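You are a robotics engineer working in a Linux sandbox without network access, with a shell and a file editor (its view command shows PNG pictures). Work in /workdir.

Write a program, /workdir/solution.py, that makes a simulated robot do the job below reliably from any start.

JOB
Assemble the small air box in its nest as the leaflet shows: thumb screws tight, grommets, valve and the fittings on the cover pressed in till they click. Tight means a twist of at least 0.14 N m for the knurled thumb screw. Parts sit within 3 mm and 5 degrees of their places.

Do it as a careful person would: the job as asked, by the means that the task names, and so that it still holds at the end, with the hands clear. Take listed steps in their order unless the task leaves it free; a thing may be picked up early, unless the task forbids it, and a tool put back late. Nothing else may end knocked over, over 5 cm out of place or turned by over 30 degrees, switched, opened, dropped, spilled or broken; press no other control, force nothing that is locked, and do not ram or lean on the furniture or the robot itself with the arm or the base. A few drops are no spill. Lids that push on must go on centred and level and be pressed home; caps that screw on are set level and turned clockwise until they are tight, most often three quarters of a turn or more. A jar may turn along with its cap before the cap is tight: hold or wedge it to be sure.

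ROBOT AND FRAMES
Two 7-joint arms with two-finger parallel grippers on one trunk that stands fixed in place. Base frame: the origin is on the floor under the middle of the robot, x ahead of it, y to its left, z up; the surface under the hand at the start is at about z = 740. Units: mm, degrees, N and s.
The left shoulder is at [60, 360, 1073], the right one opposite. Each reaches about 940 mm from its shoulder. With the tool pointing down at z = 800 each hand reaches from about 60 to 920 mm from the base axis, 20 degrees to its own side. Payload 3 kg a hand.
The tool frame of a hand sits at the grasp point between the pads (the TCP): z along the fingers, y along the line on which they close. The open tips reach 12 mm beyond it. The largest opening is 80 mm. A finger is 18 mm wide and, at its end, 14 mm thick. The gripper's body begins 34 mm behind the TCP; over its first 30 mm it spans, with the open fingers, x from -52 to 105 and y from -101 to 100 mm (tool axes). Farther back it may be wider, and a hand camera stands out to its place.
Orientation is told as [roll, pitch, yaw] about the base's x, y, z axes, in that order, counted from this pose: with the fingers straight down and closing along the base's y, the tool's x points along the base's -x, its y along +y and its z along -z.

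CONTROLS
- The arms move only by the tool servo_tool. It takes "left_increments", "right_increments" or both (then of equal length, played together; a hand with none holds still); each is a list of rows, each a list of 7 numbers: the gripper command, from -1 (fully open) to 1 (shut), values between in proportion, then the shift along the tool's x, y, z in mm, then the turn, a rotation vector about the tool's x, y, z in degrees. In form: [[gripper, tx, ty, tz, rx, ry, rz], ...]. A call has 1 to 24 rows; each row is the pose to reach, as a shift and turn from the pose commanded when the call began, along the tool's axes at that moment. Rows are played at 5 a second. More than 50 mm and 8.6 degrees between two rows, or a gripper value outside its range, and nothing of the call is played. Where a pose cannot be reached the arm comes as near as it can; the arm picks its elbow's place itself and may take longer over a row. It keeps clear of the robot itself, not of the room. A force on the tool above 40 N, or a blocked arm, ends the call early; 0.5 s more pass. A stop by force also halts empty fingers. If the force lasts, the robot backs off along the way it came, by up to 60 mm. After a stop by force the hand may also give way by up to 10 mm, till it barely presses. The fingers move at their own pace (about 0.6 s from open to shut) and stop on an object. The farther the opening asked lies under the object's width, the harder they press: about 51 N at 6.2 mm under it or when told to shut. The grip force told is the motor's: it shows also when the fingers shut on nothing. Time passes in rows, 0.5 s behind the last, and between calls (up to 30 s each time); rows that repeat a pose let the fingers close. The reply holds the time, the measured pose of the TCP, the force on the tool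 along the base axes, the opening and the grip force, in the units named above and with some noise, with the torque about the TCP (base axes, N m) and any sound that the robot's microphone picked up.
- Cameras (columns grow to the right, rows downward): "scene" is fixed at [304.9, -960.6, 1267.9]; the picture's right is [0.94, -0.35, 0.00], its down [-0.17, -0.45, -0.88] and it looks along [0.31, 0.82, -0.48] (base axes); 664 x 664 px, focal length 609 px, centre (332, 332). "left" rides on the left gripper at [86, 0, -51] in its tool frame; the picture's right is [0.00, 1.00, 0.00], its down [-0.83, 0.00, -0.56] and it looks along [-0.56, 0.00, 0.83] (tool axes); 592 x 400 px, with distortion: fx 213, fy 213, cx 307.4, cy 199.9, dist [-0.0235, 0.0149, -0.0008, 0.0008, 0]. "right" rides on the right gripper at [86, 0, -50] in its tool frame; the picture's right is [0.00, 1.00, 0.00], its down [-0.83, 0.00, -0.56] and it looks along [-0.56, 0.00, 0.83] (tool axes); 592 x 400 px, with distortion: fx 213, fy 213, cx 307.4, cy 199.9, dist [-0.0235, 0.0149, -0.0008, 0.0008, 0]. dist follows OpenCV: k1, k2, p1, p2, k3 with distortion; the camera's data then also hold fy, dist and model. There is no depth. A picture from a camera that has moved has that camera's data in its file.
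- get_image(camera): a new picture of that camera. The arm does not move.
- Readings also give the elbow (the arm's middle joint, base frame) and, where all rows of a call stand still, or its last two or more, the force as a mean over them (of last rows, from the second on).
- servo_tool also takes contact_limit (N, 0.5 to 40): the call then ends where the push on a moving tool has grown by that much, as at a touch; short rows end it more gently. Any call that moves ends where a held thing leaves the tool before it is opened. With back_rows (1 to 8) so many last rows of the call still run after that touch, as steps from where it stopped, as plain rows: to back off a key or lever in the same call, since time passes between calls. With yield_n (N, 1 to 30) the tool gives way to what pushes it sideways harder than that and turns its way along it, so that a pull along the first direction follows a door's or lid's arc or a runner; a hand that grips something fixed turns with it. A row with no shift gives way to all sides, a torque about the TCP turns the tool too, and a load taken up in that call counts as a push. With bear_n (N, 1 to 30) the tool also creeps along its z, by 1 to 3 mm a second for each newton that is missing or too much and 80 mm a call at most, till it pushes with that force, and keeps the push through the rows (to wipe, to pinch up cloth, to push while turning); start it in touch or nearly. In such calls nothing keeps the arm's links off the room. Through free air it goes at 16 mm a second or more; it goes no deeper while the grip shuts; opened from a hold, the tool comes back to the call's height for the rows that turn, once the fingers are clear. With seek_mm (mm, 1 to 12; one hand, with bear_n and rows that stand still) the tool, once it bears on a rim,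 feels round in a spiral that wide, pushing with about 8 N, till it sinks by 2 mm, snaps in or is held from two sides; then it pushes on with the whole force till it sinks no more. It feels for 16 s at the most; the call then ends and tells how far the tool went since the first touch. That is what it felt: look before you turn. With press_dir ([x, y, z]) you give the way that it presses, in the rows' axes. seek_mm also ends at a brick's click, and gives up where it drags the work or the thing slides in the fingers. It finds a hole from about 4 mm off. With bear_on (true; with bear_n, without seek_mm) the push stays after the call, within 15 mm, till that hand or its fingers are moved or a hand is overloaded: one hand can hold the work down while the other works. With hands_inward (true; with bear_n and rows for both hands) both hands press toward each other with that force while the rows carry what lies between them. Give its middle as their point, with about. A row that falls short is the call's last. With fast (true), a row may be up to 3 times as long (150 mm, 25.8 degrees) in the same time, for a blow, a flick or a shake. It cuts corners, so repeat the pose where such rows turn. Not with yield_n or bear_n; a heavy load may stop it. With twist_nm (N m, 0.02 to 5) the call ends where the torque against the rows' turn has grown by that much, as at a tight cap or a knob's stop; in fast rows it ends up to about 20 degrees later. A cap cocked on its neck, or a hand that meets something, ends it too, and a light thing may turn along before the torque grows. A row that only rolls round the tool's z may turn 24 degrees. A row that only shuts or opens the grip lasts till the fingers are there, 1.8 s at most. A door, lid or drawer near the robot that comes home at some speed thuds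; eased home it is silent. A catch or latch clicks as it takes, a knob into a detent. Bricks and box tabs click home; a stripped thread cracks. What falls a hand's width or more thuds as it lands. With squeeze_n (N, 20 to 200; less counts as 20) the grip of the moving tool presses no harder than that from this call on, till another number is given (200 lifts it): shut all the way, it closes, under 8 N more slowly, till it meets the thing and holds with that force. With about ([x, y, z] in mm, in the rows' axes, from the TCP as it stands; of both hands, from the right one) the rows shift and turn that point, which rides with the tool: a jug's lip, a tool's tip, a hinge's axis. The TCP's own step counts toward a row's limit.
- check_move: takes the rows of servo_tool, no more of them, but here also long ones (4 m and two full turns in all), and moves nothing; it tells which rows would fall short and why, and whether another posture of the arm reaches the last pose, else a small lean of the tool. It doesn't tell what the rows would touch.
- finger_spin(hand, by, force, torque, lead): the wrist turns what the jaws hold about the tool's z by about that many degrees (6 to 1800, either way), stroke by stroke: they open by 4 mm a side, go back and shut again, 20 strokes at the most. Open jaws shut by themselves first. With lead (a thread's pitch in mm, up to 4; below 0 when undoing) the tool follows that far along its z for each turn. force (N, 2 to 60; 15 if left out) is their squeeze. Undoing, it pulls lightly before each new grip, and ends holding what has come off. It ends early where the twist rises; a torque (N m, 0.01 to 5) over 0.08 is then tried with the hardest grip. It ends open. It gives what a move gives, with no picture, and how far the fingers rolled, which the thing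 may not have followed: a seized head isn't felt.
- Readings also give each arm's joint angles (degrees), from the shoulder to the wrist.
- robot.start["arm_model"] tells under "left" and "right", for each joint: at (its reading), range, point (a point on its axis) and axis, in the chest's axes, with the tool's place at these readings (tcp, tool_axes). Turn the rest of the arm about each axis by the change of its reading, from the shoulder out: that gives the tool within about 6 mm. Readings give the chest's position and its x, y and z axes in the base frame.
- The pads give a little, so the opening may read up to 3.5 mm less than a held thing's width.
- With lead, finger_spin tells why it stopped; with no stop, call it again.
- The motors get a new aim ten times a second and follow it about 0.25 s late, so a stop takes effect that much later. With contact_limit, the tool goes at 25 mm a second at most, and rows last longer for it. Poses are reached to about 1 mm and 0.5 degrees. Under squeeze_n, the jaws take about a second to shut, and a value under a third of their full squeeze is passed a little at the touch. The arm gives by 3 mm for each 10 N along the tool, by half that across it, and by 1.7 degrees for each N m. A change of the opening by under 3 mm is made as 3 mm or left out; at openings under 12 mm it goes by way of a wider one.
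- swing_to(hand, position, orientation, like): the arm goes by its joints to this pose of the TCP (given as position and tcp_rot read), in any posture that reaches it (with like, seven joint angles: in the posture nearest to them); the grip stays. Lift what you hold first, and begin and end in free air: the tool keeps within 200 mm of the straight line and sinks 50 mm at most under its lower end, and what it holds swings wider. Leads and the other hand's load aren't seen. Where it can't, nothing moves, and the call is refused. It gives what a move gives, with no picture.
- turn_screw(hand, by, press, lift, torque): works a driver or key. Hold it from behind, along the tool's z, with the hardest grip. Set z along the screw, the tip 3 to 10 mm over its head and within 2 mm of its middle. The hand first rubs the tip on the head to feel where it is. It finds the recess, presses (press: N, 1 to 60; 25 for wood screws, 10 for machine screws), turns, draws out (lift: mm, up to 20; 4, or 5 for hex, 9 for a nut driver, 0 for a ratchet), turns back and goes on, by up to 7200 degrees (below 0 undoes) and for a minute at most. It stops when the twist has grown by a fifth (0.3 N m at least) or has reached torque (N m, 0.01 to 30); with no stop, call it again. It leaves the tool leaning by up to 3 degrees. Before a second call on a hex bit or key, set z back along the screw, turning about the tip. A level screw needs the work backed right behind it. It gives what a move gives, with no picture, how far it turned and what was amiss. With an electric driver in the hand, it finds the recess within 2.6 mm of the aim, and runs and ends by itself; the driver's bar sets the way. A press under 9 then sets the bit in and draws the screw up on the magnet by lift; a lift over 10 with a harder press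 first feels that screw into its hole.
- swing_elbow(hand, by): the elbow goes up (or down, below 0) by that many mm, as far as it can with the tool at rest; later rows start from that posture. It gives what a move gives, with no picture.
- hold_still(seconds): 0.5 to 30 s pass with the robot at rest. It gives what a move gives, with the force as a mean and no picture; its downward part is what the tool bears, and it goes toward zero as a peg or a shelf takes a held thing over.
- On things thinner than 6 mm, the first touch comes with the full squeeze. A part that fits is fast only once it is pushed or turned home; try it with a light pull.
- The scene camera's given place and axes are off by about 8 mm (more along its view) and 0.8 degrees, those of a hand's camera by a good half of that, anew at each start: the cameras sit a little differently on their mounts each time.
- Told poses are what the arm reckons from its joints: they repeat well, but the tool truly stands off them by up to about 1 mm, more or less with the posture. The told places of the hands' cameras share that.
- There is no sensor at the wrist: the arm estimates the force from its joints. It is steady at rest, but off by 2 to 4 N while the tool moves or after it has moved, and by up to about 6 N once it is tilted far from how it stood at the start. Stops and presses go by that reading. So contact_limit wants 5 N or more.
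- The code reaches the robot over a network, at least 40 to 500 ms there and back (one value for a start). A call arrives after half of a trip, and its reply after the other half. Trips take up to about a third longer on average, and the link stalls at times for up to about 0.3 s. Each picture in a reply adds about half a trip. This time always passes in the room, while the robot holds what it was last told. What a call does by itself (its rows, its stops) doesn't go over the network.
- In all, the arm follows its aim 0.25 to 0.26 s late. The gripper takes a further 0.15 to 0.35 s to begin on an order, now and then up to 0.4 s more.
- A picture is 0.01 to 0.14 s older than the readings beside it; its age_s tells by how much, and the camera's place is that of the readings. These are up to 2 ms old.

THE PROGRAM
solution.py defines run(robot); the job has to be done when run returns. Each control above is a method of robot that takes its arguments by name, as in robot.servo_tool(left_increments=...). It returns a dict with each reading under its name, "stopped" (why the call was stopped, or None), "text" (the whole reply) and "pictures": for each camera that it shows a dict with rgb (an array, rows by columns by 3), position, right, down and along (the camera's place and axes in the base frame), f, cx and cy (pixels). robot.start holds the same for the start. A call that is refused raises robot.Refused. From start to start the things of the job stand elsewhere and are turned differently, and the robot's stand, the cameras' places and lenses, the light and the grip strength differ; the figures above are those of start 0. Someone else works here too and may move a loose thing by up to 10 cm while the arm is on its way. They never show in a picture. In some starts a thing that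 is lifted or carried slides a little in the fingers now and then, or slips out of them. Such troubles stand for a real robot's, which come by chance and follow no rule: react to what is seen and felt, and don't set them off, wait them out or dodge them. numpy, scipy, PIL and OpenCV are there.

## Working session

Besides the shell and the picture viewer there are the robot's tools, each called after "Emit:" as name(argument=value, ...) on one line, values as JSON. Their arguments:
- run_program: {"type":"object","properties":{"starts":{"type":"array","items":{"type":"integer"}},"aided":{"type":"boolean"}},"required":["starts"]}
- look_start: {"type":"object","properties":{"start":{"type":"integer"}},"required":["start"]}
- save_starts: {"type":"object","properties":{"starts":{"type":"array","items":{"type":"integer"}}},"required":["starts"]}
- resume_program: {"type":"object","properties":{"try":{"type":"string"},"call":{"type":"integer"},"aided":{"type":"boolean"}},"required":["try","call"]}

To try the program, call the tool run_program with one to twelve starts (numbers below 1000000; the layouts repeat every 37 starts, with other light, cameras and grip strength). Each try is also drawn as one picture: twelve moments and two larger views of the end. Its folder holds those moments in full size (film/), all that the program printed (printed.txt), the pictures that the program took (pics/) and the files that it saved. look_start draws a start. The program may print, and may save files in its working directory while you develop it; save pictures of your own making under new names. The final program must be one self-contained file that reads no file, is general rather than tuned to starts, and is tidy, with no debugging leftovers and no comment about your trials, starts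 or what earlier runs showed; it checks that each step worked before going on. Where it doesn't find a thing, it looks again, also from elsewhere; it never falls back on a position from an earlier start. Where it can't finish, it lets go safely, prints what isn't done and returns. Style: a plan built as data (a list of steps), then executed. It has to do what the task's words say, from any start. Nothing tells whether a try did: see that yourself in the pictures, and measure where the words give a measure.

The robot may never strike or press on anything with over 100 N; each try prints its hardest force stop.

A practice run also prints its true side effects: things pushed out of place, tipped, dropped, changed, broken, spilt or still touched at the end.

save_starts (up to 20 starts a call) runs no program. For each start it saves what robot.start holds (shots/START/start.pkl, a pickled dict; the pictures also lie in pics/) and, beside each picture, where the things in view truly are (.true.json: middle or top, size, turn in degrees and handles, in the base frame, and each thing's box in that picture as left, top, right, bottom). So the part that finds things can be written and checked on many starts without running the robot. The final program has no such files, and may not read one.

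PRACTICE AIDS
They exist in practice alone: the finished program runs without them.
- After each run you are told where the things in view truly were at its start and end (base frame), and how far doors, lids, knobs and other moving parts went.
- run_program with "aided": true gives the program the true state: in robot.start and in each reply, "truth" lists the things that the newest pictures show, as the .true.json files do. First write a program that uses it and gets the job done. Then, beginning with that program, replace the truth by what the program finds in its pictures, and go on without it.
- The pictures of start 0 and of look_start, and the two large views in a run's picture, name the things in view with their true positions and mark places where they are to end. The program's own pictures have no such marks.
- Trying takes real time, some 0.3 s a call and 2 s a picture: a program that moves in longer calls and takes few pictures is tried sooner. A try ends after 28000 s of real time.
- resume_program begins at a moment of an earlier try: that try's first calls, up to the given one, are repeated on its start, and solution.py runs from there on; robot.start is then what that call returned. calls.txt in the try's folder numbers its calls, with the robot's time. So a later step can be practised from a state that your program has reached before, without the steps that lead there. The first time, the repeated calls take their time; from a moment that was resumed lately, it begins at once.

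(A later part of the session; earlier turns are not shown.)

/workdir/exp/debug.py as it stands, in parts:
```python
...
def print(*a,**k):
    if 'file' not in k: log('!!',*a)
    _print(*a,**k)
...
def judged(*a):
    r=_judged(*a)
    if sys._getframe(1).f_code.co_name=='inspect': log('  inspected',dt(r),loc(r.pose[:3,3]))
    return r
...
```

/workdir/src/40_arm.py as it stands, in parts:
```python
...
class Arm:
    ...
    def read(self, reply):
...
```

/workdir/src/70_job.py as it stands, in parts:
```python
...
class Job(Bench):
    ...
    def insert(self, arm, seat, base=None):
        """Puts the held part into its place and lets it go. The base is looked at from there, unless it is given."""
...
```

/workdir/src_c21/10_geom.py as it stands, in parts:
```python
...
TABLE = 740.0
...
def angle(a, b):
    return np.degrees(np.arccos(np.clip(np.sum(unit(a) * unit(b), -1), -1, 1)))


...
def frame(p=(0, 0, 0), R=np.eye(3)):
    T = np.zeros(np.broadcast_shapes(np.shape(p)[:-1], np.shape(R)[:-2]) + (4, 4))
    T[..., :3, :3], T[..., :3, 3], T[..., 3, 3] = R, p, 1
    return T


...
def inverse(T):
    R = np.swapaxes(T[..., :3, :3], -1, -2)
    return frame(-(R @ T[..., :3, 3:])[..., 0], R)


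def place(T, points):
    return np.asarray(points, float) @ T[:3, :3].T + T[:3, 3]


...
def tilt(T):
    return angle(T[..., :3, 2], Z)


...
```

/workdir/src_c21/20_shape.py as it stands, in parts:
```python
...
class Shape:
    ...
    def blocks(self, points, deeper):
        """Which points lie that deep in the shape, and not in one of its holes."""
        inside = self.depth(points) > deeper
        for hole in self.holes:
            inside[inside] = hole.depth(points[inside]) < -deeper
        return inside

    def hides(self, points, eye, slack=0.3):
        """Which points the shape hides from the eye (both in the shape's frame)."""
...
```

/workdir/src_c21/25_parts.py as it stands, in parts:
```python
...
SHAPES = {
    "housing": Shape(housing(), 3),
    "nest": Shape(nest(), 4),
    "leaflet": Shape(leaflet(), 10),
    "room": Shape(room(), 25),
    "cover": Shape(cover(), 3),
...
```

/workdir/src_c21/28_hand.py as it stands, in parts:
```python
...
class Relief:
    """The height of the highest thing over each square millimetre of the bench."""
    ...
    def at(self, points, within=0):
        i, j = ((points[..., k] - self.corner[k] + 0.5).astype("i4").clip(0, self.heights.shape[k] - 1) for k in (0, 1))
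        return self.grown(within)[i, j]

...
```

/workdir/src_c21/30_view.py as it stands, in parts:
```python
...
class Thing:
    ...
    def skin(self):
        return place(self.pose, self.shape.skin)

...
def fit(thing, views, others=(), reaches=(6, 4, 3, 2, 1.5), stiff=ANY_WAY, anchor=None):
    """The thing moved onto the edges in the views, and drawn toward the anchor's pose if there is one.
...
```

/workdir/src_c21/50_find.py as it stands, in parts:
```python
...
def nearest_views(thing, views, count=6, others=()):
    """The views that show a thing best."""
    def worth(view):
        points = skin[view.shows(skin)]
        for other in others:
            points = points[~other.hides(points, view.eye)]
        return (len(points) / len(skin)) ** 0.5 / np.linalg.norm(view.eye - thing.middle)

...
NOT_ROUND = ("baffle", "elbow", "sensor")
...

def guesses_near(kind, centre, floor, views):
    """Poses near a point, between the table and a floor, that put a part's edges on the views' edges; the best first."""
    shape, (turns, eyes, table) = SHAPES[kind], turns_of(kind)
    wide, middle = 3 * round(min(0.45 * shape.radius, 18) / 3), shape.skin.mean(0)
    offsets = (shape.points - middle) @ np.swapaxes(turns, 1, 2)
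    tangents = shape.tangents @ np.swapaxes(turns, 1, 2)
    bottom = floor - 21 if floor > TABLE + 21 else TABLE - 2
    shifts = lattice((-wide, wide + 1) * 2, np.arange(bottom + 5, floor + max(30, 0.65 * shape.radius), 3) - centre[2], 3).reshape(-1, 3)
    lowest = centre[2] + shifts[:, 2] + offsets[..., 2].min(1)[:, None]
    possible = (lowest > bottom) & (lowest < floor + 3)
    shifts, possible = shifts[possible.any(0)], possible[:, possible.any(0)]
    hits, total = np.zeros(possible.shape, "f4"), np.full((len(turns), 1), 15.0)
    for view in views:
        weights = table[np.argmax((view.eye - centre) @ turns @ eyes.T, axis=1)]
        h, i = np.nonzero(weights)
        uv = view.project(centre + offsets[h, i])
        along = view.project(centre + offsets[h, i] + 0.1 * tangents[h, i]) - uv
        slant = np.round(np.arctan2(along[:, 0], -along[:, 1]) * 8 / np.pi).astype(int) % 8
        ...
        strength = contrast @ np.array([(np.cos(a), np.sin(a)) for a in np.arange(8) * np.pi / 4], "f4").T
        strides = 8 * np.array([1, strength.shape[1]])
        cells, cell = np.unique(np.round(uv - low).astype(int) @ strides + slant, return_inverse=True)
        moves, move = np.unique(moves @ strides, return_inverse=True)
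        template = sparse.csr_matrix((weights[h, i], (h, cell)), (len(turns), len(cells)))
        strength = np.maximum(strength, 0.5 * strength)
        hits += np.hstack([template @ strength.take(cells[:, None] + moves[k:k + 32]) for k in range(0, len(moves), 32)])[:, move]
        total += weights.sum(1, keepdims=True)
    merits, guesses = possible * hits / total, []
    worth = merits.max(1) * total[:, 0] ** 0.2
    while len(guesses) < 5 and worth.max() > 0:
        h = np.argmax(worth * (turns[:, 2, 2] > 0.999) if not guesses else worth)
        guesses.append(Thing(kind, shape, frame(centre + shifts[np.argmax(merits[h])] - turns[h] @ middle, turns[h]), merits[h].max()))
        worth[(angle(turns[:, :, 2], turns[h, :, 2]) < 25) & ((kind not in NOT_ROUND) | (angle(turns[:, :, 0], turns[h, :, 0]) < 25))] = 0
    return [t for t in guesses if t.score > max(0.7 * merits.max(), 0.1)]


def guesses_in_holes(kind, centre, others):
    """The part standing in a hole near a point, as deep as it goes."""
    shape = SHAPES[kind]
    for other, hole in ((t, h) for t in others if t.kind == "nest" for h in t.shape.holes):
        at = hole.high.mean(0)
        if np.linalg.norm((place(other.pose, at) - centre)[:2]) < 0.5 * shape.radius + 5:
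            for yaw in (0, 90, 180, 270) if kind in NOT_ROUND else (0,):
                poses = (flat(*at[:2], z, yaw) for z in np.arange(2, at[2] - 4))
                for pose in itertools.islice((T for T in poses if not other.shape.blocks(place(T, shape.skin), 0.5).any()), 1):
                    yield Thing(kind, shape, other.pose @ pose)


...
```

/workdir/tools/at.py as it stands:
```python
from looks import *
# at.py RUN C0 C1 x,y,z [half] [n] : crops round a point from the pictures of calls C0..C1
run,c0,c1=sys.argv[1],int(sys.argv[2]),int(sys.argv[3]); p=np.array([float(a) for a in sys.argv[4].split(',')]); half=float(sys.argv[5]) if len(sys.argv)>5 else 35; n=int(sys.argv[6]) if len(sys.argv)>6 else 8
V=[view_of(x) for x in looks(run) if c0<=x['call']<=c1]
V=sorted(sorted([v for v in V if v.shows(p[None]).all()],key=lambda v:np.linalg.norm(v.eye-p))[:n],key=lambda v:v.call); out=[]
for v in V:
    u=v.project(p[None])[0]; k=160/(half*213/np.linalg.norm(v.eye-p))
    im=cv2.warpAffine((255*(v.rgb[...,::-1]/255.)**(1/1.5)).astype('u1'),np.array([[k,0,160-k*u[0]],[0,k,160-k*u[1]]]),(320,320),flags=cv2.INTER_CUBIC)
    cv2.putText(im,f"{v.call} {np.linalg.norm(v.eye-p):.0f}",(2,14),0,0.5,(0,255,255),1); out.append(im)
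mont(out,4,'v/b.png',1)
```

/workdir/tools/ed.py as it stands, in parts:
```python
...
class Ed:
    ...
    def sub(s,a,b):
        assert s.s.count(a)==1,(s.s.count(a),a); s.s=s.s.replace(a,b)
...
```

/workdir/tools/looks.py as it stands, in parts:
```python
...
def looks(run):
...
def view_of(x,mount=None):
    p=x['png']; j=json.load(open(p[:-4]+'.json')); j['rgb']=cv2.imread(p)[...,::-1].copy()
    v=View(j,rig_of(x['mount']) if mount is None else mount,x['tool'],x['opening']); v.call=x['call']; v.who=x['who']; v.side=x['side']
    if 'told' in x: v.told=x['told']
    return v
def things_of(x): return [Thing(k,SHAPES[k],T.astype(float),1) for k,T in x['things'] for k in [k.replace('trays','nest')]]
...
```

```bash
cd /workdir && export OMP_NUM_THREADS=1 OPENBLAS_NUM_THREADS=1 && python tools/at.py 085_start192 1561 2200 789,-449,761 60 8; sed -n 1,140p src/25_parts.py
```

```text
# --------------------------------------------------------------------- parts
# A part's z points up once it is fitted, and its origin is the middle of its underside.

SIGNS = (1, -1)
LUGS = [(70 * a, 77.1 * b) for a in SIGNS for b in SIGNS]
EARS = [(-118, -34), (118, -34), (118, 34)]
VALVE_BOSS, BUNG_BOSS, ELBOW_BOSS, SENSOR_BOSS, TUBE = (-55.9, -22.1), (-47.3, 27.6), (-57.6, -23.3), (-12.1, -18.1), (46, 0)


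def walls(z0, z1, lx, ly, thick):
    """Four unseen walls inside a rectangle."""
    return [slab(z0, z1, lx - 6, thick, at=(0, s * (ly - thick) / 2), drawn=False) for s in SIGNS] \
        + [slab(z0, z1, thick, ly - 6, at=(s * (lx - thick) / 2, 0), drawn=False) for s in SIGNS]


def housing():
    pieces = [slab(7.7, 9.5, 178, 118, drawn=False), slab(59, 62, 195.7, 135.7, 11.8, solid=False), window(62, 174.5, 114.5, 7),
              rod(9.5, 19.3, 19.3, at=VALVE_BOSS), bore(19.3, 10.9, at=VALVE_BOSS),
              rod(-121, -88, 34, T=ALONG_X, at=(-33, 24)),
              *walls(9.5, 59, 180, 120, 3), *walls(59, 62, 195.7, 135.7, 10.6)]
    for at in LUGS:
        pieces += [rod(45, 62.2, 17.5, at=at, sides=16), bore(62.2, 4.4, at=at, sides=16)]
    for x, y in EARS:
        rib, upright = np.array([(90, 24.8, 0), (106, 24.8, 0), (90, 40.5, 0)]), frame(R=turn(Z, 180 * (x < 0)) @ turn(X, 90))
        pieces += [rod(21, 24.8, 29.8, at=(x, y)), bore(24.8, 15.5, at=(x, y)),
                   slab(21, 24.8, 28, 25, at=(np.sign(x) * 104, y), drawn=False),
                   *(Piece(rib - Z, rib + Z, T=flat(0, y + 12 * s, 0) @ upright, drawn=False) for s in SIGNS)]
    for x, s in itertools.product((-74, -21.2, -14.8, 30, 74), SIGNS):
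        pieces.append(slab(9.5, 33.3, 2.7, 7, at=(x, s * 53.8)))
    return pieces


def cover():
    pieces = [slab(0, 7, 195.6, 135.6, 11.7), slab(7, 22.7, 180, 120, 11, taper=5), rod(22.7, 57.6, 44, at=TUBE),
              bore(57.6, 41.2, at=TUBE), slab(22.7, 31.7, 18.3, 24.1, 2, at=SENSOR_BOSS),
              window(31.7, 9.4, 13.5, deep=14, at=SENSOR_BOSS)]
    for at in LUGS:
        pieces += [rod(0, 10, 17.2, at=at, sides=16), bore(10, 6.1, at=at, sides=16)]
    for at in (BUNG_BOSS, ELBOW_BOSS):
        pieces += [rod(22.7, 31.5, 19, 16, at=at, sides=16), bore(31.5, 11.6, at=at, sides=16)]
    return pieces


def grid():
    pieces = [slab(0, 8.6, 171.1, 111.1, 6.7, solid=False), window(8.6, 164.1, 104.1, 3), slab(0, 9, 164, 10.7),
              *walls(0, 8.6, 171.1, 111.1, 3.5)]
    for s in SIGNS:
        pieces += [slab(0, 8, 2.5, 104, at=(s * 27.9, 0)), slab(0, 6, 1.8, 104, at=(s * 57.6, 0))]
        pieces += [slab(0, 6, 54, 1.8, at=(s * 55, t * 27.8)) for t in SIGNS]
    return pieces


def nest():
    """The nest and the two trays that are screwed down behind it, in the housing's frame."""
    pieces = [slab(0, 7.7, 282, 150.2, 7, colour="steel"),
              slab(7.7, 22, 10, 20, at=(-96, -5), drawn=False), slab(7.7, 22, 10, 30, at=(96, 0), drawn=False),
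              *(piece for at in EARS for piece in (rod(7.7, 21, 27, at=at, drawn=False), bore(21, 15.5, 13, at=at, drawn=False))),
              *(slab(7.7, 24, 30, 10, at=np.sign(at) * (62, 65.5), drawn=False) for at in LUGS),
              slab(0, 19.3, 289.7, 95.9, 6, at=(0, 165.3), colour="blue"), slab(0, 12.3, 249.8, 95.7, 6, at=(290, 165.2), colour="blue"),
              window(12.3, 114.3, 3.6, deep=12, at=(231.8, 137.1)), window(12.3, 9.6, 13.6, deep=12, at=(198.2, 183.1)),
              bore(12.3, 13, at=(254, 185), sides=16)]
    for y, row in ((142.3, (15, 15, 15, 8.7, 8.7, 8.7)), (188.3, (11, 6.1, 6.1, 6.1, 6.1, 12.9))):
        pieces += [bore(19.3, d, at=(48 * k - 120, y), sides=16) for k, d in enumerate(row)]
    return pieces


def leaflet():
    """The leaflet on its stand, with some of its printed lines."""
    def strip(y0, y1, z):
        return np.array([(210, y1, z), (-210, y1, z), (-210, y0, z), (210, y0, z)])

    sheet = frame((0, 0, 5.3), turn(X, 60))
    return [Piece(strip(-2.5, 200, 0), strip(149, 153, 262.5), drawn=False), window(0, 420, 297, at=(0, 148.5), T=sheet),
            window(0, 402, 87, at=(0, 51.5), T=sheet), window(0, 160.8, 87, at=(-40.2, 51.5), T=sheet)]


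def room():
    """The back wall and the two cartons at it, in the housing's frame."""
    return [slab(0, 500, 1500, 20, at=(0, 447)), slab(0, 119, 142, 180, T=flat(610.3, 321.5, 0, 93.7), colour="card"),
            slab(0, 85, 130, 200, T=flat(-601.2, 330.8, 0, 83), colour="card")]


SHAPES = {
    "housing": Shape(housing(), 3),
    "nest": Shape(nest(), 4),
    "leaflet": Shape(leaflet(), 10),
    "room": Shape(room(), 25),
    "cover": Shape(cover(), 3),
    "grid": Shape(grid(), 3),
    "filter": Shape([slab(0, 19.9, 167.2, 106.2, 4, colour="paper"), slab(19.9, 22.7, 185.8, 125.7, 7.8, solid=False),
                     window(22.7, 161.8, 103.8, 3), *walls(19.9, 22.7, 185.8, 125.7, 11.5),
                     slab(19.9, 24.4, 110, 50, drawn=False), slab(22.7, 36, 50.9, 10.5)], 3),
    "baffle": Shape([slab(0, 21.7, 2.5, 111.6), slab(14, 22, 11.8, 39.4)]
                    + [window(1.25, 7.6, 10.7, at=(-8.2, 15.9 * k - 39.75), T=flat(0, 0, 0, side) @ ALONG_X)
                       for k in range(6) for side in (0, 180)]),
    "grommet": Shape(lathe((10.1, 13), (18, 21.6)) + [bore(18, 9.1)]),
    "bush": Shape(lathe((17.1, 7.2), (25, 13.4)) + [bore(25, 5.4)]),
    "bushed grommet": Shape(lathe((10.1, 13), (18, 21.6)) + [rod(18, 26.5, 13.4, colour="yellow"), bore(26.5, 5.4)]),
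    "valve": Shape(lathe((8, 9.2), (18, 15.5)) + [bore(18, 8.5)]),
    "screw": Shape(lathe((16.2, 4.9), (32.6, 11), (43, 21.3))),
    "bung": Shape(lathe((8, 10.5), (10, 19), (21, 15.7))),
    "straightener": Shape(lathe((13.5, 39.2), (26, 11.9))),
    "cap": Shape(lathe((1.5, 55.1), (12, 51.1), (26.2, 41.3))),
    "elbow": Shape(lathe((8, 10.8), (10, 18.7), (27.5, 15.7), (30.5, 15.7, 10.7))
                   + [rod(0, 25.8, 10.6, T=ALONG_X, at=(-21.9, 0))]),
    "sensor": Shape([slab(0, 11.1, 12.6, 8.6), slab(11.1, 24.1, 26, 18.1), slab(14.5, 23.1, 14.1, 14.1, at=(20, 0), colour="blue")]),
}
```

View /workdir/v/b.png

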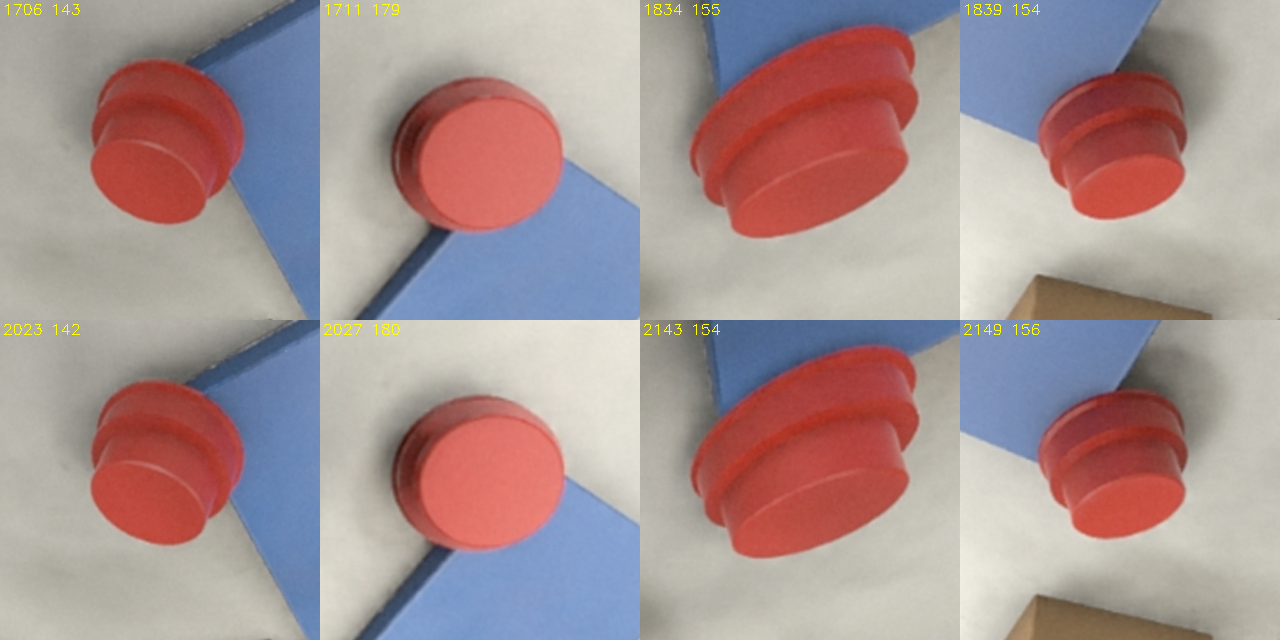

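```bash
cd /workdir && export OMP_NUM_THREADS=1 OPENBLAS_NUM_THREADS=1 && cat src/20_shape.py && cat > /tmp/cap.py <<'E'
import sys; sys.path.insert(0,'/workdir/tools')
from looks import *
L=[x for x in looks('085_start192') if 1680<=x['call']<=1720]
V=[view_of(x) for x in L]; known=things_of(L[-1]); print([x['call'] for x in L])
relief=Relief(known); c=np.array([789,-449,761.])
probe=Thing('cap',SHAPES['cap'],frame(c-SHAPES['cap'].middle+6*Z))
others=[t for t in known if np.linalg.norm(t.middle-c)<t.shape.radius+50]
views=nearest_views(probe,V,6,others)
for g in guesses_near('cap',c,min(relief.at(c,12),c[2]+8),views[:4]):
    t=fit(g,views,others,(4,3,2,1.5)); s=t.score
    core=place(t.pose,t.shape.skin-1.7*t.shape.skin_normals)
    sunk=np.any([t.skin[:,2]<TABLE-2.5]+[o.shape.blocks(place(inverse(o.pose),core),0.3) for o in others],0)
    print(g.score,t.middle,tilt(t.pose),s,judged(t,views,others,relief).score,sunk.mean(), t.skin[:,2].min())
E
python /tmp/cap.py
```

```text
# -------------------------------------------------------------------- shapes

class Piece:
    """A convex body between two polygons. It hides and blocks if solid, and shows edges if drawn."""

    def __init__(self, low, high, at=(0, 0), T=np.eye(4), solid=True, drawn=True, hole=False, colour=None):
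        self.low, self.high = place(T, low + (*at, 0)), place(T, high + (*at, 0))
        self.solid, self.drawn, self.hole, self.colour = solid and not hole, drawn, hole, colour
        self.up = T[:3, 2]
        self.sides = unit(np.cross(np.roll(self.low, -1, 0) - self.low, self.high - self.low))
        self.normals = np.vstack([self.sides, self.up, -self.up])
        self.offsets = np.sum(self.normals * np.vstack([self.low, self.high[0], self.low[0]]), 1)

    def depth(self, points):
        return np.min(self.offsets - points @ self.normals.T, axis=1)

    def wire(self):
        """The corners, and points along the long edges."""
        edges = self.edges(30)
        return np.vstack([self.low, self.high, edges[edges[:, -1] > 20, :3]])

    def edges(self, step):
        """Rows of point, tangent, the two faces' normals and the length that each stands for."""
        up = np.broadcast_to(self.up, self.low.shape)
        sets = [(self.high, np.roll(self.high, -1, 0), up, up if self.hole else self.sides)]
        if not self.hole:
            sets += [(self.low, np.roll(self.low, -1, 0), -up, self.sides),
                     (self.low, self.high, np.roll(self.sides, 1, 0), self.sides)]
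        a, b, n1, n2 = map(np.vstack, zip(*sets))
        length = np.linalg.norm(b - a, axis=1)
        count = np.maximum(1, (length / step + 0.43).astype(int))
        i = np.repeat(np.arange(len(a)), count)
        t = np.concatenate([(np.arange(n) + 0.5) / n for n in count])[:, None]
        return np.c_[a[i] + (b - a)[i] * t, unit(b - a)[i], n1[i], n2[i], (length / count)[i]]

    def surface(self, step):
        """Rows of point and normal, spread over the faces."""
        def spread(a, b, count):
            return a + (b - a) * np.linspace(0, 1, count)[:, None, None]

        def count(a, b):
            return int(np.linalg.norm(a - b, axis=-1).max() / step) + 2

        rows = []
        for i, normal in enumerate(self.sides):
            a, b = np.array([self.low[i], self.high[i]]), np.array([self.low[i - len(self.low) + 1],
                                                                     self.high[i - len(self.low) + 1]])
            rims = spread(a, b, count(a, b))[:-1]
            rows.append((spread(rims[:, 0], rims[:, 1], count(*a)), normal))
        rims = np.vstack([wall[[0, -1]].transpose(1, 0, 2) for wall, _ in rows])
        for rim, normal in ((rims[:, 0], -self.up), (rims[:, 1], self.up)):
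            rows.append((spread(rim, rim.mean(0), count(rim, rim.mean(0))), normal))
        rows = np.vstack([np.c_[p.reshape(-1, 3), np.tile(n, (p.size // 3, 1))] for p, n in rows])
        cells = np.c_[np.round(rows[:, :3] / (0.8 * step)), np.round(rows[:, 3:] @ self.up)]
        return rows[np.sort(np.unique(cells, axis=0, return_index=True)[1])]


def rod(z0, z1, d0, d1=None, sides=24, **options):
    """A cylinder or cone, by its heights and diameters."""
    a = (np.arange(sides) + 0.5) * 2 * np.pi / sides
    ring = np.c_[np.cos(a), np.sin(a), 0 * a] / (1 + np.cos(np.pi / sides))
    return Piece(ring * d0 + z0 * Z, ring * (d1 or d0) + z1 * Z, **options)


def slab(z0, z1, lx, ly, corner=0.0, taper=0.0, **options):
    """A block, by its heights and sides; its corners may be round and its top smaller."""
    def outline(less, z):
        points = []
        for k, sign in enumerate(((1, 1), (-1, 1), (-1, -1), (1, -1))):
            for a in np.radians(90 * k + np.linspace(0, 90, 5 if corner else 1)):
                middle = np.multiply(sign, (lx / 2 - corner - less, ly / 2 - corner - less))
                points.append((middle[0] + corner * np.cos(a), middle[1] + corner * np.sin(a), z))
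        return np.array(points)
    return Piece(outline(0, z0), outline(taper, z1), **options)


def bore(z, d, deep=30, **options):
    return rod(z - deep, z, d, hole=True, **options)


def window(z, lx, ly, corner=0.0, deep=1, **options):
    return slab(z - deep, z, lx, ly, corner, hole=True, **options)


def lathe(*steps):
    """Rods stacked along z; each step is (height of its top, diameter[, top diameter])."""
    return [rod(z0, *step) for z0, step in zip([0] + [s[0] for s in steps], steps)]


ALONG_X = frame(R=turn(Y, 90))          # lays a piece's z along x; its "at" is then (-z, y)


class Shape:
    """A rigid thing: samples of its edges and its surface, and the planes that bound it."""

    def __init__(self, pieces, step=2.0):
        self.solids, self.holes = [p for p in pieces if p.solid], [p for p in pieces if p.hole]
        self.normals = np.vstack([p.normals for p in self.solids])
        self.offsets = np.concatenate([p.offsets for p in self.solids])
        self.firsts = np.cumsum([0] + [len(p.offsets) for p in self.solids[:-1]])
        drawn = [(p, p.edges(step)) for p in pieces if p.drawn]
        rows = np.vstack([e for _, e in drawn])
        holes = np.concatenate([[p.hole] * len(e) for p, e in drawn])
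        keep = self.depth(rows[:, :3] + 0.2 * unit(rows[:, 6:9] + rows[:, 9:12])) < 0
        for a, b in ((6, 9), (9, 6)):       # where pieces join flush there is no edge
            keep &= holes | (self.depth(rows[:, :3] + 0.4 * rows[:, a:a + 3] - 0.1 * rows[:, b:b + 3]) < 0) \
                | (np.sum(rows[:, 6:9] * rows[:, 9:12], 1) > 0.8)
        self.points, self.tangents, self.face1, self.face2, self.lengths = np.split(rows[keep], [3, 6, 9, 12], 1)
        self.lengths = self.lengths[:, 0]
        self.sharp = holes[keep] | (np.sum(self.face1 * self.face2, 1) < 0.8)
        faces = [(p, p.surface(max(step, 2.5))) for p in self.solids]
        rows = np.vstack([s for _, s in faces])
        outer = self.depth(rows[:, :3] + 0.3 * rows[:, 3:]) < 0
        self.skin, self.skin_normals = rows[outer, :3], rows[outer, 3:]
        self.skin_colours = np.array([p.colour or "" for p, s in faces for _ in s])[outer]
        self.middle = (self.skin.min(0) + self.skin.max(0)) / 2
        self.radius = np.linalg.norm(self.skin - self.middle, axis=1).max()

    def depth(self, points):
        """How far points lie inside the shape (below 0: outside)."""
        return np.max([p.depth(points) for p in self.solids], axis=0)

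    def blocks(self, points, deeper):
        """Which points lie that deep in the shape, and not in one of its holes."""
        inside = self.depth(points) > deeper
        for hole in self.holes:
            inside[inside] = hole.depth(points[inside]) < -deeper
        return inside

    def hides(self, points, eye, slack=0.3):
        """Which points the shape hides from the eye (both in the shape's frame)."""
        if not len(points):
            return np.zeros(0, bool)
        normals, room = self.normals.astype("f4"), (self.offsets - slack - self.normals @ eye).astype("f4")
        closing = (points - eye).astype("f4") @ normals.T
        t = room / np.where(np.abs(closing) < 1e-6, np.float32(1e-6), closing)
        enter = np.maximum.reduceat(np.where(closing <= -1e-6, t, np.float32(0)), self.firsts, axis=1)
        leave = np.minimum.reduceat(np.where(closing > -1e-6, t, np.float32(1)), self.firsts, axis=1)
        return np.any(enter < leave, axis=1)

    def outline(self, eye):
        """The edge samples that the eye sees, and which of them are on the silhouette."""
        sight = eye - self.points
        front1, front2 = np.sum(self.face1 * sight, 1) > 0, np.sum(self.face2 * sight, 1) > 0
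        i = np.flatnonzero((front1 != front2) | (self.sharp & front1))
        i = i[~self.hides(self.points[i], eye)]
        return i, (front1 != front2)[i]

[1684, 1686, 1688, 1690, 1693, 1695, 1697, 1699, 1704, 1706, 1708, 1711, 1714, 1716, 1720]
```

```bash
cd /workdir && export OMP_NUM_THREADS=1 OPENBLAS_NUM_THREADS=1 && cat >> /tmp/cap.py <<'E'
print([(v.call,round(np.linalg.norm(v.eye-c))) for v in views], [(t.kind,t.middle) for t in others], relief.at(c,12))
for o in others:
    print(o.kind,[o.hides(probe.skin,v.eye).mean() for v in V[8:12]])
E
python /tmp/cap.py; cat src/28_hand.py | sed -n 1,140p
```

```text
[1684, 1686, 1688, 1690, 1693, 1695, 1697, 1699, 1704, 1706, 1708, 1711, 1714, 1716, 1720]
[(1706, 143), (1711, 179), (1714, 191), (1704, 205), (1716, 228), (1720, 311)] [('nest', array([ 629.05, -185.27,  752.  ])), ('room', array([910.91, -50.29, 990.  ]))] 740.0
nest [np.float64(0.0), np.float64(0.0), np.float64(0.0), np.float64(0.0)]
room [np.float64(0.0), np.float64(0.0), np.float64(0.0), np.float64(0.0)]

# ------------------------------------------------------- the hand and its room

CAMERA = np.array([86.2, 0, -50.4])     # in the tool frame
TIP = 12.0                              # how far the fingers reach beyond the TCP


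def finger_boxes(opening):
    """The fingers as boxes (low corner, high corner) in the tool frame."""
    return np.array([((-x, y0, z0), (x, y1, z1))
                     for x, inner, outer, z0, z1 in ((9, 0, 14, -6, TIP), (10, 4, 20, -16, -6), (10.5, 8, 27, -34, -16))
                     for y0, y1 in ((opening / 2 + inner, opening / 2 + outer), (-opening / 2 - outer, -opening / 2 - inner))])


def box_points(box, step):
    points = np.stack(np.meshgrid(*(np.linspace(a, b, int(np.ceil((b - a) / step)) + 1) for a, b in zip(*box))), -1)
    return points[np.any((points == box[0]) | (points == box[1]), -1)]


@functools.cache
def finger_points(opening):
    return np.vstack([box_points(box, 3.0 if box[1, 2] == TIP else 5.0) for box in finger_boxes(opening)])


BODY_BOXES = (      # the gripper's body, the camera and the wrist, each with a spacing for its points
    (((-16, -92, -41), (16, 92, -34)), 11), (((-21, -101, -100), (21, 101, -49)), 14),
    (((-52, -15, -68), (-30, 15, -44)), 12), (((70, -15, -58), (86, 15, -44)), 12), (((86, -15, -78), (99, 15, -53)), 12),
    (((32, -8, -100), (74, 8, -72)), 14), (((-44, -88, -165), (44, 88, -118)), 32), (((-52, -52, -270), (52, 52, -185)), 35))
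BODY = np.vstack([box_points(box, step) for box, step in BODY_BOXES])


def fingertips(point, leans):
    """Tool poses, turned every way, that put the shut fingertips on a point: flat, or with an edge where the hand leans."""
    R = (turn(Z, np.arange(0, 360, 15))[:, None] @ turn(Y, np.array(leans)) @ DOWN).reshape(-1, 3, 3)
    return frame(point - TIP * R[:, :, 2] + 9 * np.sign(R[:, 2:, 0].round(2)) * R[:, :, 0], R)


class Relief:
    """The height of the highest thing over each square millimetre of the bench."""

    def __init__(self, things=(), corner=(100, -900), heights=None):
        self.corner = np.array(corner)
        self.heights = np.full((1100, 1900), TABLE, "f4") if heights is None else heights
        self._grown = {0: self.heights}
        for thing in things:
            for piece in thing.shape.solids:
                self.add(piece, thing.pose)

    def near(self, point, things=(), reach=330):
        """The part of the relief around a point, with more things in it."""
        low = np.maximum(np.round(point[:2] - self.corner).astype(int) - reach, 0)
        return Relief(things, self.corner + low, self.heights[low[0]:, low[1]:][:2 * reach, :2 * reach].copy())

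    def add(self, piece, pose):
        corners = place(pose, np.vstack([piece.low, piece.high]))[:, :2] - self.corner
        (i0, j0), (i1, j1) = np.clip([corners.min(0), corners.max(0) + 2], 0, self.heights.shape).astype(int)
        normals = piece.normals @ pose[:3, :3].T
        x, y = np.ogrid[i0:i1, j0:j1]
        top, bottom = np.full((i1 - i0, j1 - j0), np.inf), -np.inf
        for (a, b, c), offset in zip(normals, piece.offsets + normals @ pose[:3, 3]):
            z = (offset - a * (x + self.corner[0]) - b * (y + self.corner[1])) / (c if abs(c) > 1e-6 else 1e-6)
            top, bottom = (np.minimum(top, z), bottom) if c >= -1e-6 else (top, np.maximum(bottom, z))
        self.heights[i0:i1, j0:j1] = np.maximum(self.heights[i0:i1, j0:j1], np.where(top >= bottom, top, TABLE))

    def grown(self, within):
        """The greatest heights within so many mm."""
        if within not in self._grown:
            self._grown[within] = cv2.dilate(self.heights, np.ones((2 * within + 1,) * 2, "u1"))
        return self._grown[within]

    def at(self, points, within=0):
        i, j = ((points[..., k] - self.corner[k] + 0.5).astype("i4").clip(0, self.heights.shape[k] - 1) for k in (0, 1))
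        return self.grown(within)[i, j]

    def spare(self, poses, points, within):
        """For each pose, how far the points that ride on it stay above the relief."""
        spare, points = np.zeros(len(poses)), np.c_[points, np.ones(len(points))].T.astype("f4")
        poses = shifted(poses, -np.r_[self.corner, 0]).astype("f4")
        for first in range(0, len(poses), 100):
            x, y, z = (poses[first:first + 100, k] @ points for k in range(3))
            below = cv2.remap(self.grown(within), y, x, cv2.INTER_NEAREST, borderMode=cv2.BORDER_REPLICATE)
            spare[first:first + 100] = np.min(z - below, 1)
        return spare

    def crowding(self, poses, points, grades):
        """For each pose, the price of the first grade (mm beside, mm below, price) that the points keep."""
        prices, i = np.full(len(poses), np.inf), np.arange(len(poses))
        i = i[self.spare(poses, points[::11], grades[-1][0]) > grades[-1][1]]
        for beside, below, price in reversed(grades):
            i = i[self.spare(poses[i], points, beside) > below]
            prices[i] = price
        return prices


BODY_GRADES = ((12, 6, 0), (8, 3.5, 0.4), (4, 1.5, 1.5))
FINGER_GRADES = ((4, 1.4, 0), (2, 0.9, 0.5), (1, 0.7, 1.5), (0, 0.3, 4))
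```

```bash
cd /workdir && export OMP_NUM_THREADS=1 OPENBLAS_NUM_THREADS=1 && cat >> /tmp/cap.py <<'E'
import inspect
src=open('/workdir/src/50_find.py').read()
a=src.index('def guesses_near'); b=src.index('def guesses_in_holes')
s=src[a:b].replace("    merits, guesses = possible","    global DBG; DBG=locals()\n    merits, guesses = possible")
exec(s)
g=guesses_near('cap',c,740.,views[:4]); D=DBG
m=D['possible']*D['hits']/D['total']; print(g,m.max(),m.shape,np.isnan(m).sum(), D['total'].min(), D['hits'].max())
h=np.argsort(-m.max(1))[:8]
for k in h: print(tilt(frame(R=D['turns'][k])), m[k].max(), D['shifts'][np.argmax(m[k])])
E
python /tmp/cap.py; cat src/30_view.py
```

```text
[1684, 1686, 1688, 1690, 1693, 1695, 1697, 1699, 1704, 1706, 1708, 1711, 1714, 1716, 1720]
[(1706, 143), (1711, 179), (1714, 191), (1704, 205), (1716, 228), (1720, 311)] [('nest', array([ 629.05, -185.27,  752.  ])), ('room', array([910.91, -50.29, 990.  ]))] 740.0
nest [np.float64(0.0), np.float64(0.0), np.float64(0.0), np.float64(0.0)]
room [np.float64(0.0), np.float64(0.0), np.float64(0.0), np.float64(0.0)]
[] 0.718812589179226 (162, 847) 0 1242.5473937988281 1125.4873
19.999999999999993 0.718812589179226 [ 0.  0. -3.]
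19.999999999999993 0.6777005601293855 [ 0.  0. -3.]
19.999999999999975 0.6663797148700081 [ 0.  0. -3.]
9.999999999999975 0.6499900128905945 [ 0.  0. -3.]
9.999999999999975 0.6433693323133328 [ 0.  0. -3.]
9.999999999999975 0.6283037914156616 [ 0.  0. -3.]
9.999999999999975 0.6265404698539357 [ 0.  0. -3.]
9.999999999999975 0.601570748080408 [ 0.  0. -3.]

# ------------------------------------------------------------------ pictures

def sample(image, uv, how=cv2.INTER_LINEAR):
    """The image's values at pixel positions (0 outside it)."""
    at = np.asarray(uv, "f4").reshape(-1, 2)
    padded = np.pad(at, ((0, -len(at) % 256 or 256), (0, 0))).reshape(-1, 256, 2)
    values = cv2.remap(image, padded, None, how).reshape(-1, *image.shape[2:])
    return values[:len(at)].reshape(uv.shape[:-1] + image.shape[2:])


class Rig:
    """The corrections to an arm's told places: of its camera on the tool, and of the tool in the room."""

    def __init__(self):
        self.mount, self.offset = np.eye(4), np.zeros(3)


class View:
    """A picture from a hand's camera, with the told pose of the tool."""

    def __init__(self, picture, rig, tool, opening):
        self.rgb, self.rig, self.tool, self.opening = picture["rgb"], rig, tool, opening
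        u, _, vt = np.linalg.svd(np.array([picture[k] for k in ("right", "down", "along")], float).T)
        self.camera = frame(CAMERA, tool[:3, :3].T @ u @ vt)
        self.f = np.array([picture["f"], picture.get("fy", picture["f"])], float)
        self.centre = np.array([picture["cx"], picture["cy"]], float)
        self.dist = np.array(picture.get("dist", [0] * 5), float)
        self._edges = self._free = self._colours = None

    @property
    def pose(self):
        pose = self.tool @ self.camera @ self.rig.mount
        pose[:3, 3] += self.rig.offset
        return pose

    @property
    def eye(self):
        return self.pose[:3, 3]

    def from_tool(self, squash=1.0):
        """The same view in the frame of the camera's hand, whose jaws may squash things to a share of their width."""
        view = copy.copy(self)
        view.tool = frame(-self.rig.offset, np.diag([1, squash, 1]))
        return view

    def project(self, points):
        pose = self.pose
        q = (points - pose[:3, 3]) @ pose[:3, :3]
        z = np.maximum(q[..., 2], 1e-3)
        x, y = np.clip(q[..., 0] / z, -2.5, 2.5), np.clip(q[..., 1] / z, -2.5, 2.5)
        k1, k2, p1, p2, k3 = self.dist
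        r2 = x * x + y * y
        radial = 1 + r2 * (k1 + r2 * (k2 + r2 * k3))
        return np.stack([x * radial + 2 * p1 * x * y + p2 * (r2 + 2 * x * x),
                         y * radial + p1 * (r2 + 2 * y * y) + 2 * p2 * x * y], -1) * self.f + self.centre

    @property
    def free(self):
        """Where the picture is not covered by the camera's own hand."""
        if self._free is None:
            covered = np.ones(self.rgb.shape[:2], "u1")
            covered[1:352, 1:-1] = 0
            for box in finger_boxes(self.opening):
                corners = self.from_tool().project(np.array(list(itertools.product(*box.T))))
                cv2.fillConvexPoly(covered, cv2.convexHull(np.round(corners).astype("i4")), 1)
            self._free = 1 - cv2.dilate(covered, np.ones((5, 5), "u1"))
        return self._free

    def shows(self, points):
        return sample(self.free, self.project(points), cv2.INTER_NEAREST) > 0

    def edges(self, uv=None):
        """The relative contrast at pixels, as a vector at twice the gradient's angle."""
        if self._edges is None:
            image = cv2.GaussianBlur(self.rgb.astype("f4"), (0, 0), 0.6)
            gx, gy = (cv2.Scharr(image, -1, *d, scale=1 / 32) for d in ((1, 0), (0, 1)))
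            doubled = np.dstack([(gx * gx - gy * gy).mean(2), (2 * gx * gy).mean(2)])
            level = cv2.blur(image.mean(2), (5, 5)) + 60
            doubled /= (np.sqrt(np.hypot(doubled[..., 0], doubled[..., 1]) + 1e-6) * level)[..., None]
            self._edges = (doubled * 1e4).astype("i2")
        return (self._edges if uv is None else sample(self._edges, uv)) * np.float32(1e-4)

    def colours(self, uv=None):
        """The colours at pixels, relative to the bare table in the same light."""
        if self._colours is None:
            image = cv2.GaussianBlur(self.rgb.astype("f4"), (0, 0), 0.7)
            grey = image[:260:4, ::4].reshape(-1, 3)
            grey = grey[grey.min(1) >= min(0.72, np.percentile(grey.min(1) / (grey.max(1) + 1), 90)) * grey.max(1)]
            image /= np.median(grey[grey.sum(1) >= np.percentile(grey.sum(1), 60)], 0) + 1
            light = cv2.morphologyEx(cv2.blur(image.max(2), (5, 5)), cv2.MORPH_CLOSE, np.ones((51, 51), "u1"))
            self._colours = (160 * image / cv2.blur(light, (15, 15)).clip(0.65, 1.2)[..., None]).clip(0, 255).astype("u1")
        return (self._colours if uv is None else sample(self._colours, uv)) / np.float32(160)


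FAINT = 0.02        # the relative contrast at which an edge counts half


@dataclass(eq=False)
class Thing:
    kind: str
    shape: Shape
    pose: np.ndarray
    score: float = 0.0

    @property
    def middle(self):
        return place(self.pose, self.shape.middle)

    @property
    def skin(self):
        return place(self.pose, self.shape.skin)

    def at(self, pose):
        return Thing(self.kind, self.shape, pose, self.score)

    def hides(self, points, eye):
        back = inverse(self.pose)
        sight, middle = unit(points - eye), self.middle - eye
        near = np.flatnonzero((np.linalg.norm(np.cross(sight, middle), axis=1) < self.shape.radius)
                              & (np.linalg.norm(points - eye, axis=1) > np.linalg.norm(middle) - self.shape.radius))
        hidden = np.zeros(len(points), bool)
        hidden[near] = self.shape.hides(place(back, points[near]), place(back, eye))
        return hidden


def seen_edges(thing, view, others=()):
    """The thing's edge samples that a view should show, and the weight of each."""
    i, silhouette = thing.shape.outline(place(inverse(thing.pose), view.eye))
    points = place(thing.pose, thing.shape.points[i])
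    keep = view.shows(points)
    for other in others:
        keep[keep] = ~other.hides(points[keep], view.eye)
    return i[keep], (thing.shape.lengths[i] * np.where(silhouette, 1.0, 0.6))[keep]


def edge_pixels(thing, view, i):
    """Edge samples as points, pixels, normals in the picture and pixels per mm along those normals."""
    points = place(thing.pose, thing.shape.points[i])
    uv = view.project(points)
    slopes = np.stack([view.project(points + 0.1 * axis) - uv for axis in (X, Y, Z)], -1) * 10
    along = unit(np.einsum("nij,nj->ni", slopes, thing.shape.tangents[i] @ thing.pose[:3, :3].T))
    normals = np.c_[-along[:, 1], along[:, 0]]
    return points, uv, normals, np.einsum("ni,nij->nj", normals, slopes)


def doubled(normals):
    return np.stack([normals[..., 0] ** 2 - normals[..., 1] ** 2, 2 * normals[..., 0] * normals[..., 1]], -1)


def match_edges(thing, view, i, reach):
    """Looks for each edge sample across its line: its point, pixels per mm, offset in pixels and strength."""
    points, uv, normals, slopes = edge_pixels(thing, view, i)
    steps = np.arange(-np.ceil(reach) - 1, np.ceil(reach) + 2)
    contrast = np.sum(view.edges(uv[:, None] + normals[:, None] * steps[:, None])
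                      * doubled(normals)[:, None], -1).clip(0)
    before, here, after = contrast[:, :-2], contrast[:, 1:-1], contrast[:, 2:]
    strength = np.where((here >= before) & (here > after), here ** 2 / (here ** 2 + FAINT ** 2), 0)
    offsets = steps[1:-1] + 0.5 * (after - before) / np.maximum(2 * here - before - after, 1e-6)
    best = np.argmax(strength * (0.3 + here) / (1 + (offsets / (0.6 * reach)) ** 2), axis=1)
    rows = np.arange(len(i))
    return points, slopes, offsets[rows, best].clip(-reach - 1, reach + 1), strength[rows, best]


def robust_solve(J, offsets, weights, scale, prior, wish=0.0):
    """Least squares with outliers weighed down; prior is each unknown's stiffness toward its wish."""
    x, prior = np.zeros(J.shape[1]), np.diag(prior) if prior.ndim == 1 else prior
    for _ in range(3):
        w = weights / (1 + ((offsets - J @ x) / scale) ** 2) ** 2
        x = np.linalg.solve(J.T @ (J * w[:, None]) + prior, J.T @ (w * offsets) + prior @ (wish + 0 * x))
    return x


def motion_rows(points, slopes, about):
    """Pixels per mm of shift and per degree of turn about a point."""
    return np.c_[slopes, np.radians(np.cross(points - about, slopes))]


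def nudged(T, x, about):
    return shifted(twisted(T, turn(unit(x[3:]), np.linalg.norm(x[3:])), about), x[:3])


ANY_WAY = np.array([1, 1, 1, 0.1, 0.1, 0.1]) * 0.3      # stiffness against shifts and turns in a fit
LEVEL = np.array([0.3, 0.3, 0.3, 1e9, 1e9, 0.03])
RESTING = np.array([0.3, 0.3, 1e9, 1e9, 1e9, 0.03])
SLIDING = np.array([1, 1, 1e9, 1e9, 1e9, 1])
NEARLY = np.array([3, 3, 10, 1e9, 1e9, 3])
DEPTH = np.array([-0.83, 0, 0.56, 0, 0, 0])             # in the tool frame: the camera's line of sight to the jaws
IN_JAWS = np.diag([10, 3, 3, 1.5, 0.3, 1]) + 150 * np.outer(DEPTH, DEPTH)


def fit(thing, views, others=(), reaches=(6, 4, 3, 2, 1.5), stiff=ANY_WAY, anchor=None):
    """The thing moved onto the edges in the views, and drawn toward the anchor's pose if there is one.
    Its score is the share of its edges that are there."""
    thing = thing.at(thing.pose)
    others = [o for o in others if o is not thing]
    seen = looked_from = None
    for reach in reaches:
        if seen is None or gap(looked_from, thing.pose)[0] > 3 or gap(looked_from, thing.pose)[1] > 4:
            seen, looked_from = [(v, *seen_edges(thing, v, others)) for v in views], thing.pose
            seen = [s for s in seen if len(s[1]) > 5]
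        if not seen:
            thing.score = 0.0
            return thing
        points, slopes, offsets, strength = map(np.concatenate,
                                                zip(*(match_edges(thing, v, i, reach) for v, i, _ in seen)))
        weights = np.concatenate([w for _, _, w in seen])
        J = motion_rows(points, slopes, thing.middle)
        wish = np.r_[anchor.middle - thing.middle, rotvec(anchor.pose[:3, :3] @ thing.pose[:3, :3].T)] if anchor else 0.0
        x = robust_solve(J, offsets, weights * strength, max(0.7 * reach, 1.0), stiff, wish)
        thing.pose = nudged(thing.pose, x, thing.middle)
    thing.score = np.sum(weights * strength * np.exp(-0.5 * ((offsets - J @ x) / 0.8) ** 2)) / (weights.sum() + 15)
    return thing


def pad_edges():
    """Edges of the dark pads on the open fingers, in the tool frame."""
    lines = np.array([((9, 41.5, 9.4), (9, 47, 9.4)), ((9, 49.1, -4), (9, 49.1, 7)),
                      ((-9, 41.5, -5.2), (-9, 46.5, -5.2)), ((6, 48.2, -5.6), (-7, 48.2, -5.6))])
    a, b = np.concatenate([lines, lines * (1, -1, 1)]).transpose(1, 0, 2)
    points = a + (b - a) * np.linspace(0, 1, 5)[:, None, None]
    return Thing("pads", SimpleNamespace(points=points.reshape(-1, 3), tangents=np.tile(unit(b - a), (5, 1))), np.eye(4))


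def calibrate(things, views, reaches=(18, 15, 12, 10, 8, 6, 5, 5, 4, 3, 2, 2, 1.5)):
    """Fits things that rest on the table as one, together with the rigs of the views, which also show the pads."""
    rigs, about, pads = list(dict.fromkeys(v.rig for v in views)), things[0].middle, pad_edges()
    prior = np.concatenate([RESTING] + [[15.0] * 3 + [300.0] * 3 + [150.0] * 3] * len(rigs))
    seen = [(t, v, *seen_edges(t, v, [o for o in things if o is not t])) for t in things for v in views]
    seen, on_pads = [s for s in seen if len(s[2]) > 20], []
    for rig in rigs:
        view = next(v for v in views if v.rig is rig).from_tool()
        view.rgb, view._edges = sum(v.rgb / np.float32(sum(w.rig is rig for w in views)) for v in views if v.rig is rig), None
        on_pads.append((pads, view, np.arange(len(pads.shape.points)), 100))
    for reach in reaches:
        rows = []
        for thing, view, i, weights in seen + on_pads * (reach < 6):
            if thing is pads:
                view.tool = frame(-view.rig.offset)
            points, slopes, offsets, strength = match_edges(thing, view, i, reach)
            J, k = np.zeros((len(i), len(prior))), 6 + 9 * rigs.index(view.rig)
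            J[:, k:k + 6] = -motion_rows(place(inverse(view.pose), points), slopes @ view.pose[:3, :3], 0)
            if thing is not pads:
                J[:, :6], J[:, k + 6:k + 9] = motion_rows(points, slopes, about), -slopes
            rows.append((J, offsets, weights * strength))
        wish = np.concatenate([np.zeros(6)] + [-np.r_[rig.mount[:3, 3], rotvec(rig.mount[:3, :3]), rig.offset] for rig in rigs])
        x = robust_solve(*map(np.concatenate, zip(*rows)), max(0.7 * reach, 1.0), prior, wish)
        for thing in things:
            thing.pose = nudged(thing.pose, x[:6], about)
        for rig, step in zip(rigs, x[6:].reshape(-1, 9)):
            rig.mount, rig.offset = rig.mount @ nudged(np.eye(4), step[:6], np.zeros(3)), rig.offset + step[6:]
    for view in views:
        view._free = None
```

```bash
cd /workdir && export OMP_NUM_THREADS=1 OPENBLAS_NUM_THREADS=1 && cp -r src src_c22 && python - <<'E'
import sys; sys.path.insert(0,'tools')
from ed import Ed
with Ed('src/50_find.py') as e:
    e.sub("""        worth[(angle(turns[:, :, 2], turns[h, :, 2]) < 25) & ((kind not in NOT_ROUND) | (angle(turns[:, :, 0], turns[h, :, 0]) < 25))] = 0
""","""        alike = (angle(turns[:, :, 2], turns[h, :, 2]) < 25) & ((kind not in NOT_ROUND) | (angle(turns[:, :, 0], turns[h, :, 0]) < 25))
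        worth[alike & (worth < 1.1 * worth[h])] = 0
""")
E
python /tmp/cap.py | head -8; cat tools/small.py
```

```text
[1684, 1686, 1688, 1690, 1693, 1695, 1697, 1699, 1704, 1706, 1708, 1711, 1714, 1716, 1720]
0.718812589179226 [ 789.29 -449.25  760.24] 17.56258801541526 0.6388285548396363 0.6388285548396363 0.0 739.4387332137027
[(1706, 143), (1711, 179), (1714, 191), (1704, 205), (1716, 228), (1720, 311)] [('nest', array([ 629.05, -185.27,  752.  ])), ('room', array([910.91, -50.29, 990.  ]))] 740.0
nest [np.float64(0.0), np.float64(0.0), np.float64(0.0), np.float64(0.0)]
room [np.float64(0.0), np.float64(0.0), np.float64(0.0), np.float64(0.0)]
[Thing(kind='cap', shape=<dev.Shape object at 0x7f3517518210>, pose=array([[   0.92,    0.21,    0.33,  785.33],
       [  -0.2 ,    0.98,   -0.07, -448.22],
       [  -0.34,    0.  ,    0.94,  747.68],
import sys,os; sys.path.insert(0,'/workdir/tools')
from dev import *
by=pickle.load(open('v/truth_all.pkl','rb')); TAG=os.environ.get('TAG','new')
KIND={'water baffle':'baffle','brass bush':'bush','flow straightener':'straightener','mounting grommet':'grommet','knurled thumb screw':'screw','drain valve':'valve','blanking bung':'bung','air temperature sensor':'sensor','breather elbow':'elbow'}
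WANT={**{k:1 for k in SMALL},'grommet':3,'bush':3,'screw':4}
np.set_printoptions(precision=0)
for s in map(int,sys.argv[1:]):
    V,M,W=survey(s); W+=[Thing('room',SHAPES['room'],W[0].pose),find_leaflet(V,W[0].pose)]; t0=time.process_time()
    H=W[0].pose[:3,3]; F=find_small(WANT,V,W,(H[0]-290,H[0]+380,H[1]-590,H[1]+500)); out=[]
    for n,k in KIND.items():
        for s2,t in by[n]:
            if s2!=s: continue
            c=[f for f in F if f.kind==k]; f=min(c,key=lambda f:np.linalg.norm(f.middle-t['centre']),default=None)
            d=np.linalg.norm(f.middle-t['centre']) if f else 99
            if d>8: out.append(f"MISS {k}{t['centre']}t{t['tilt']}")
            elif d>4 or abs(tilt(f.pose)-t['tilt'])>12: out.append(f"off {k}{t['centre']} d{d:.0f} t{tilt(f.pose):.0f}/{t['tilt']} {f.score:.2f}")
    for k in WANT:
        if sum(f.kind==k for f in F)<WANT[k]: out.append('short '+k)
    print(s,'%.0fs'%(time.process_time()-t0),'min %.2f mean %.3f'%(min(f.score for f in F),np.mean([f.score for f in F])),*[f'{f.kind}{place(inverse(W[0].pose),f.middle)}{f.score:.2f}' for f in F if f.score<.38],'|',' | '.join(out),flush=True)
    pickle.dump([(t.kind,t.pose,t.score) for t in F],open(f'v/small_{TAG}{s}.pkl','wb'))
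```

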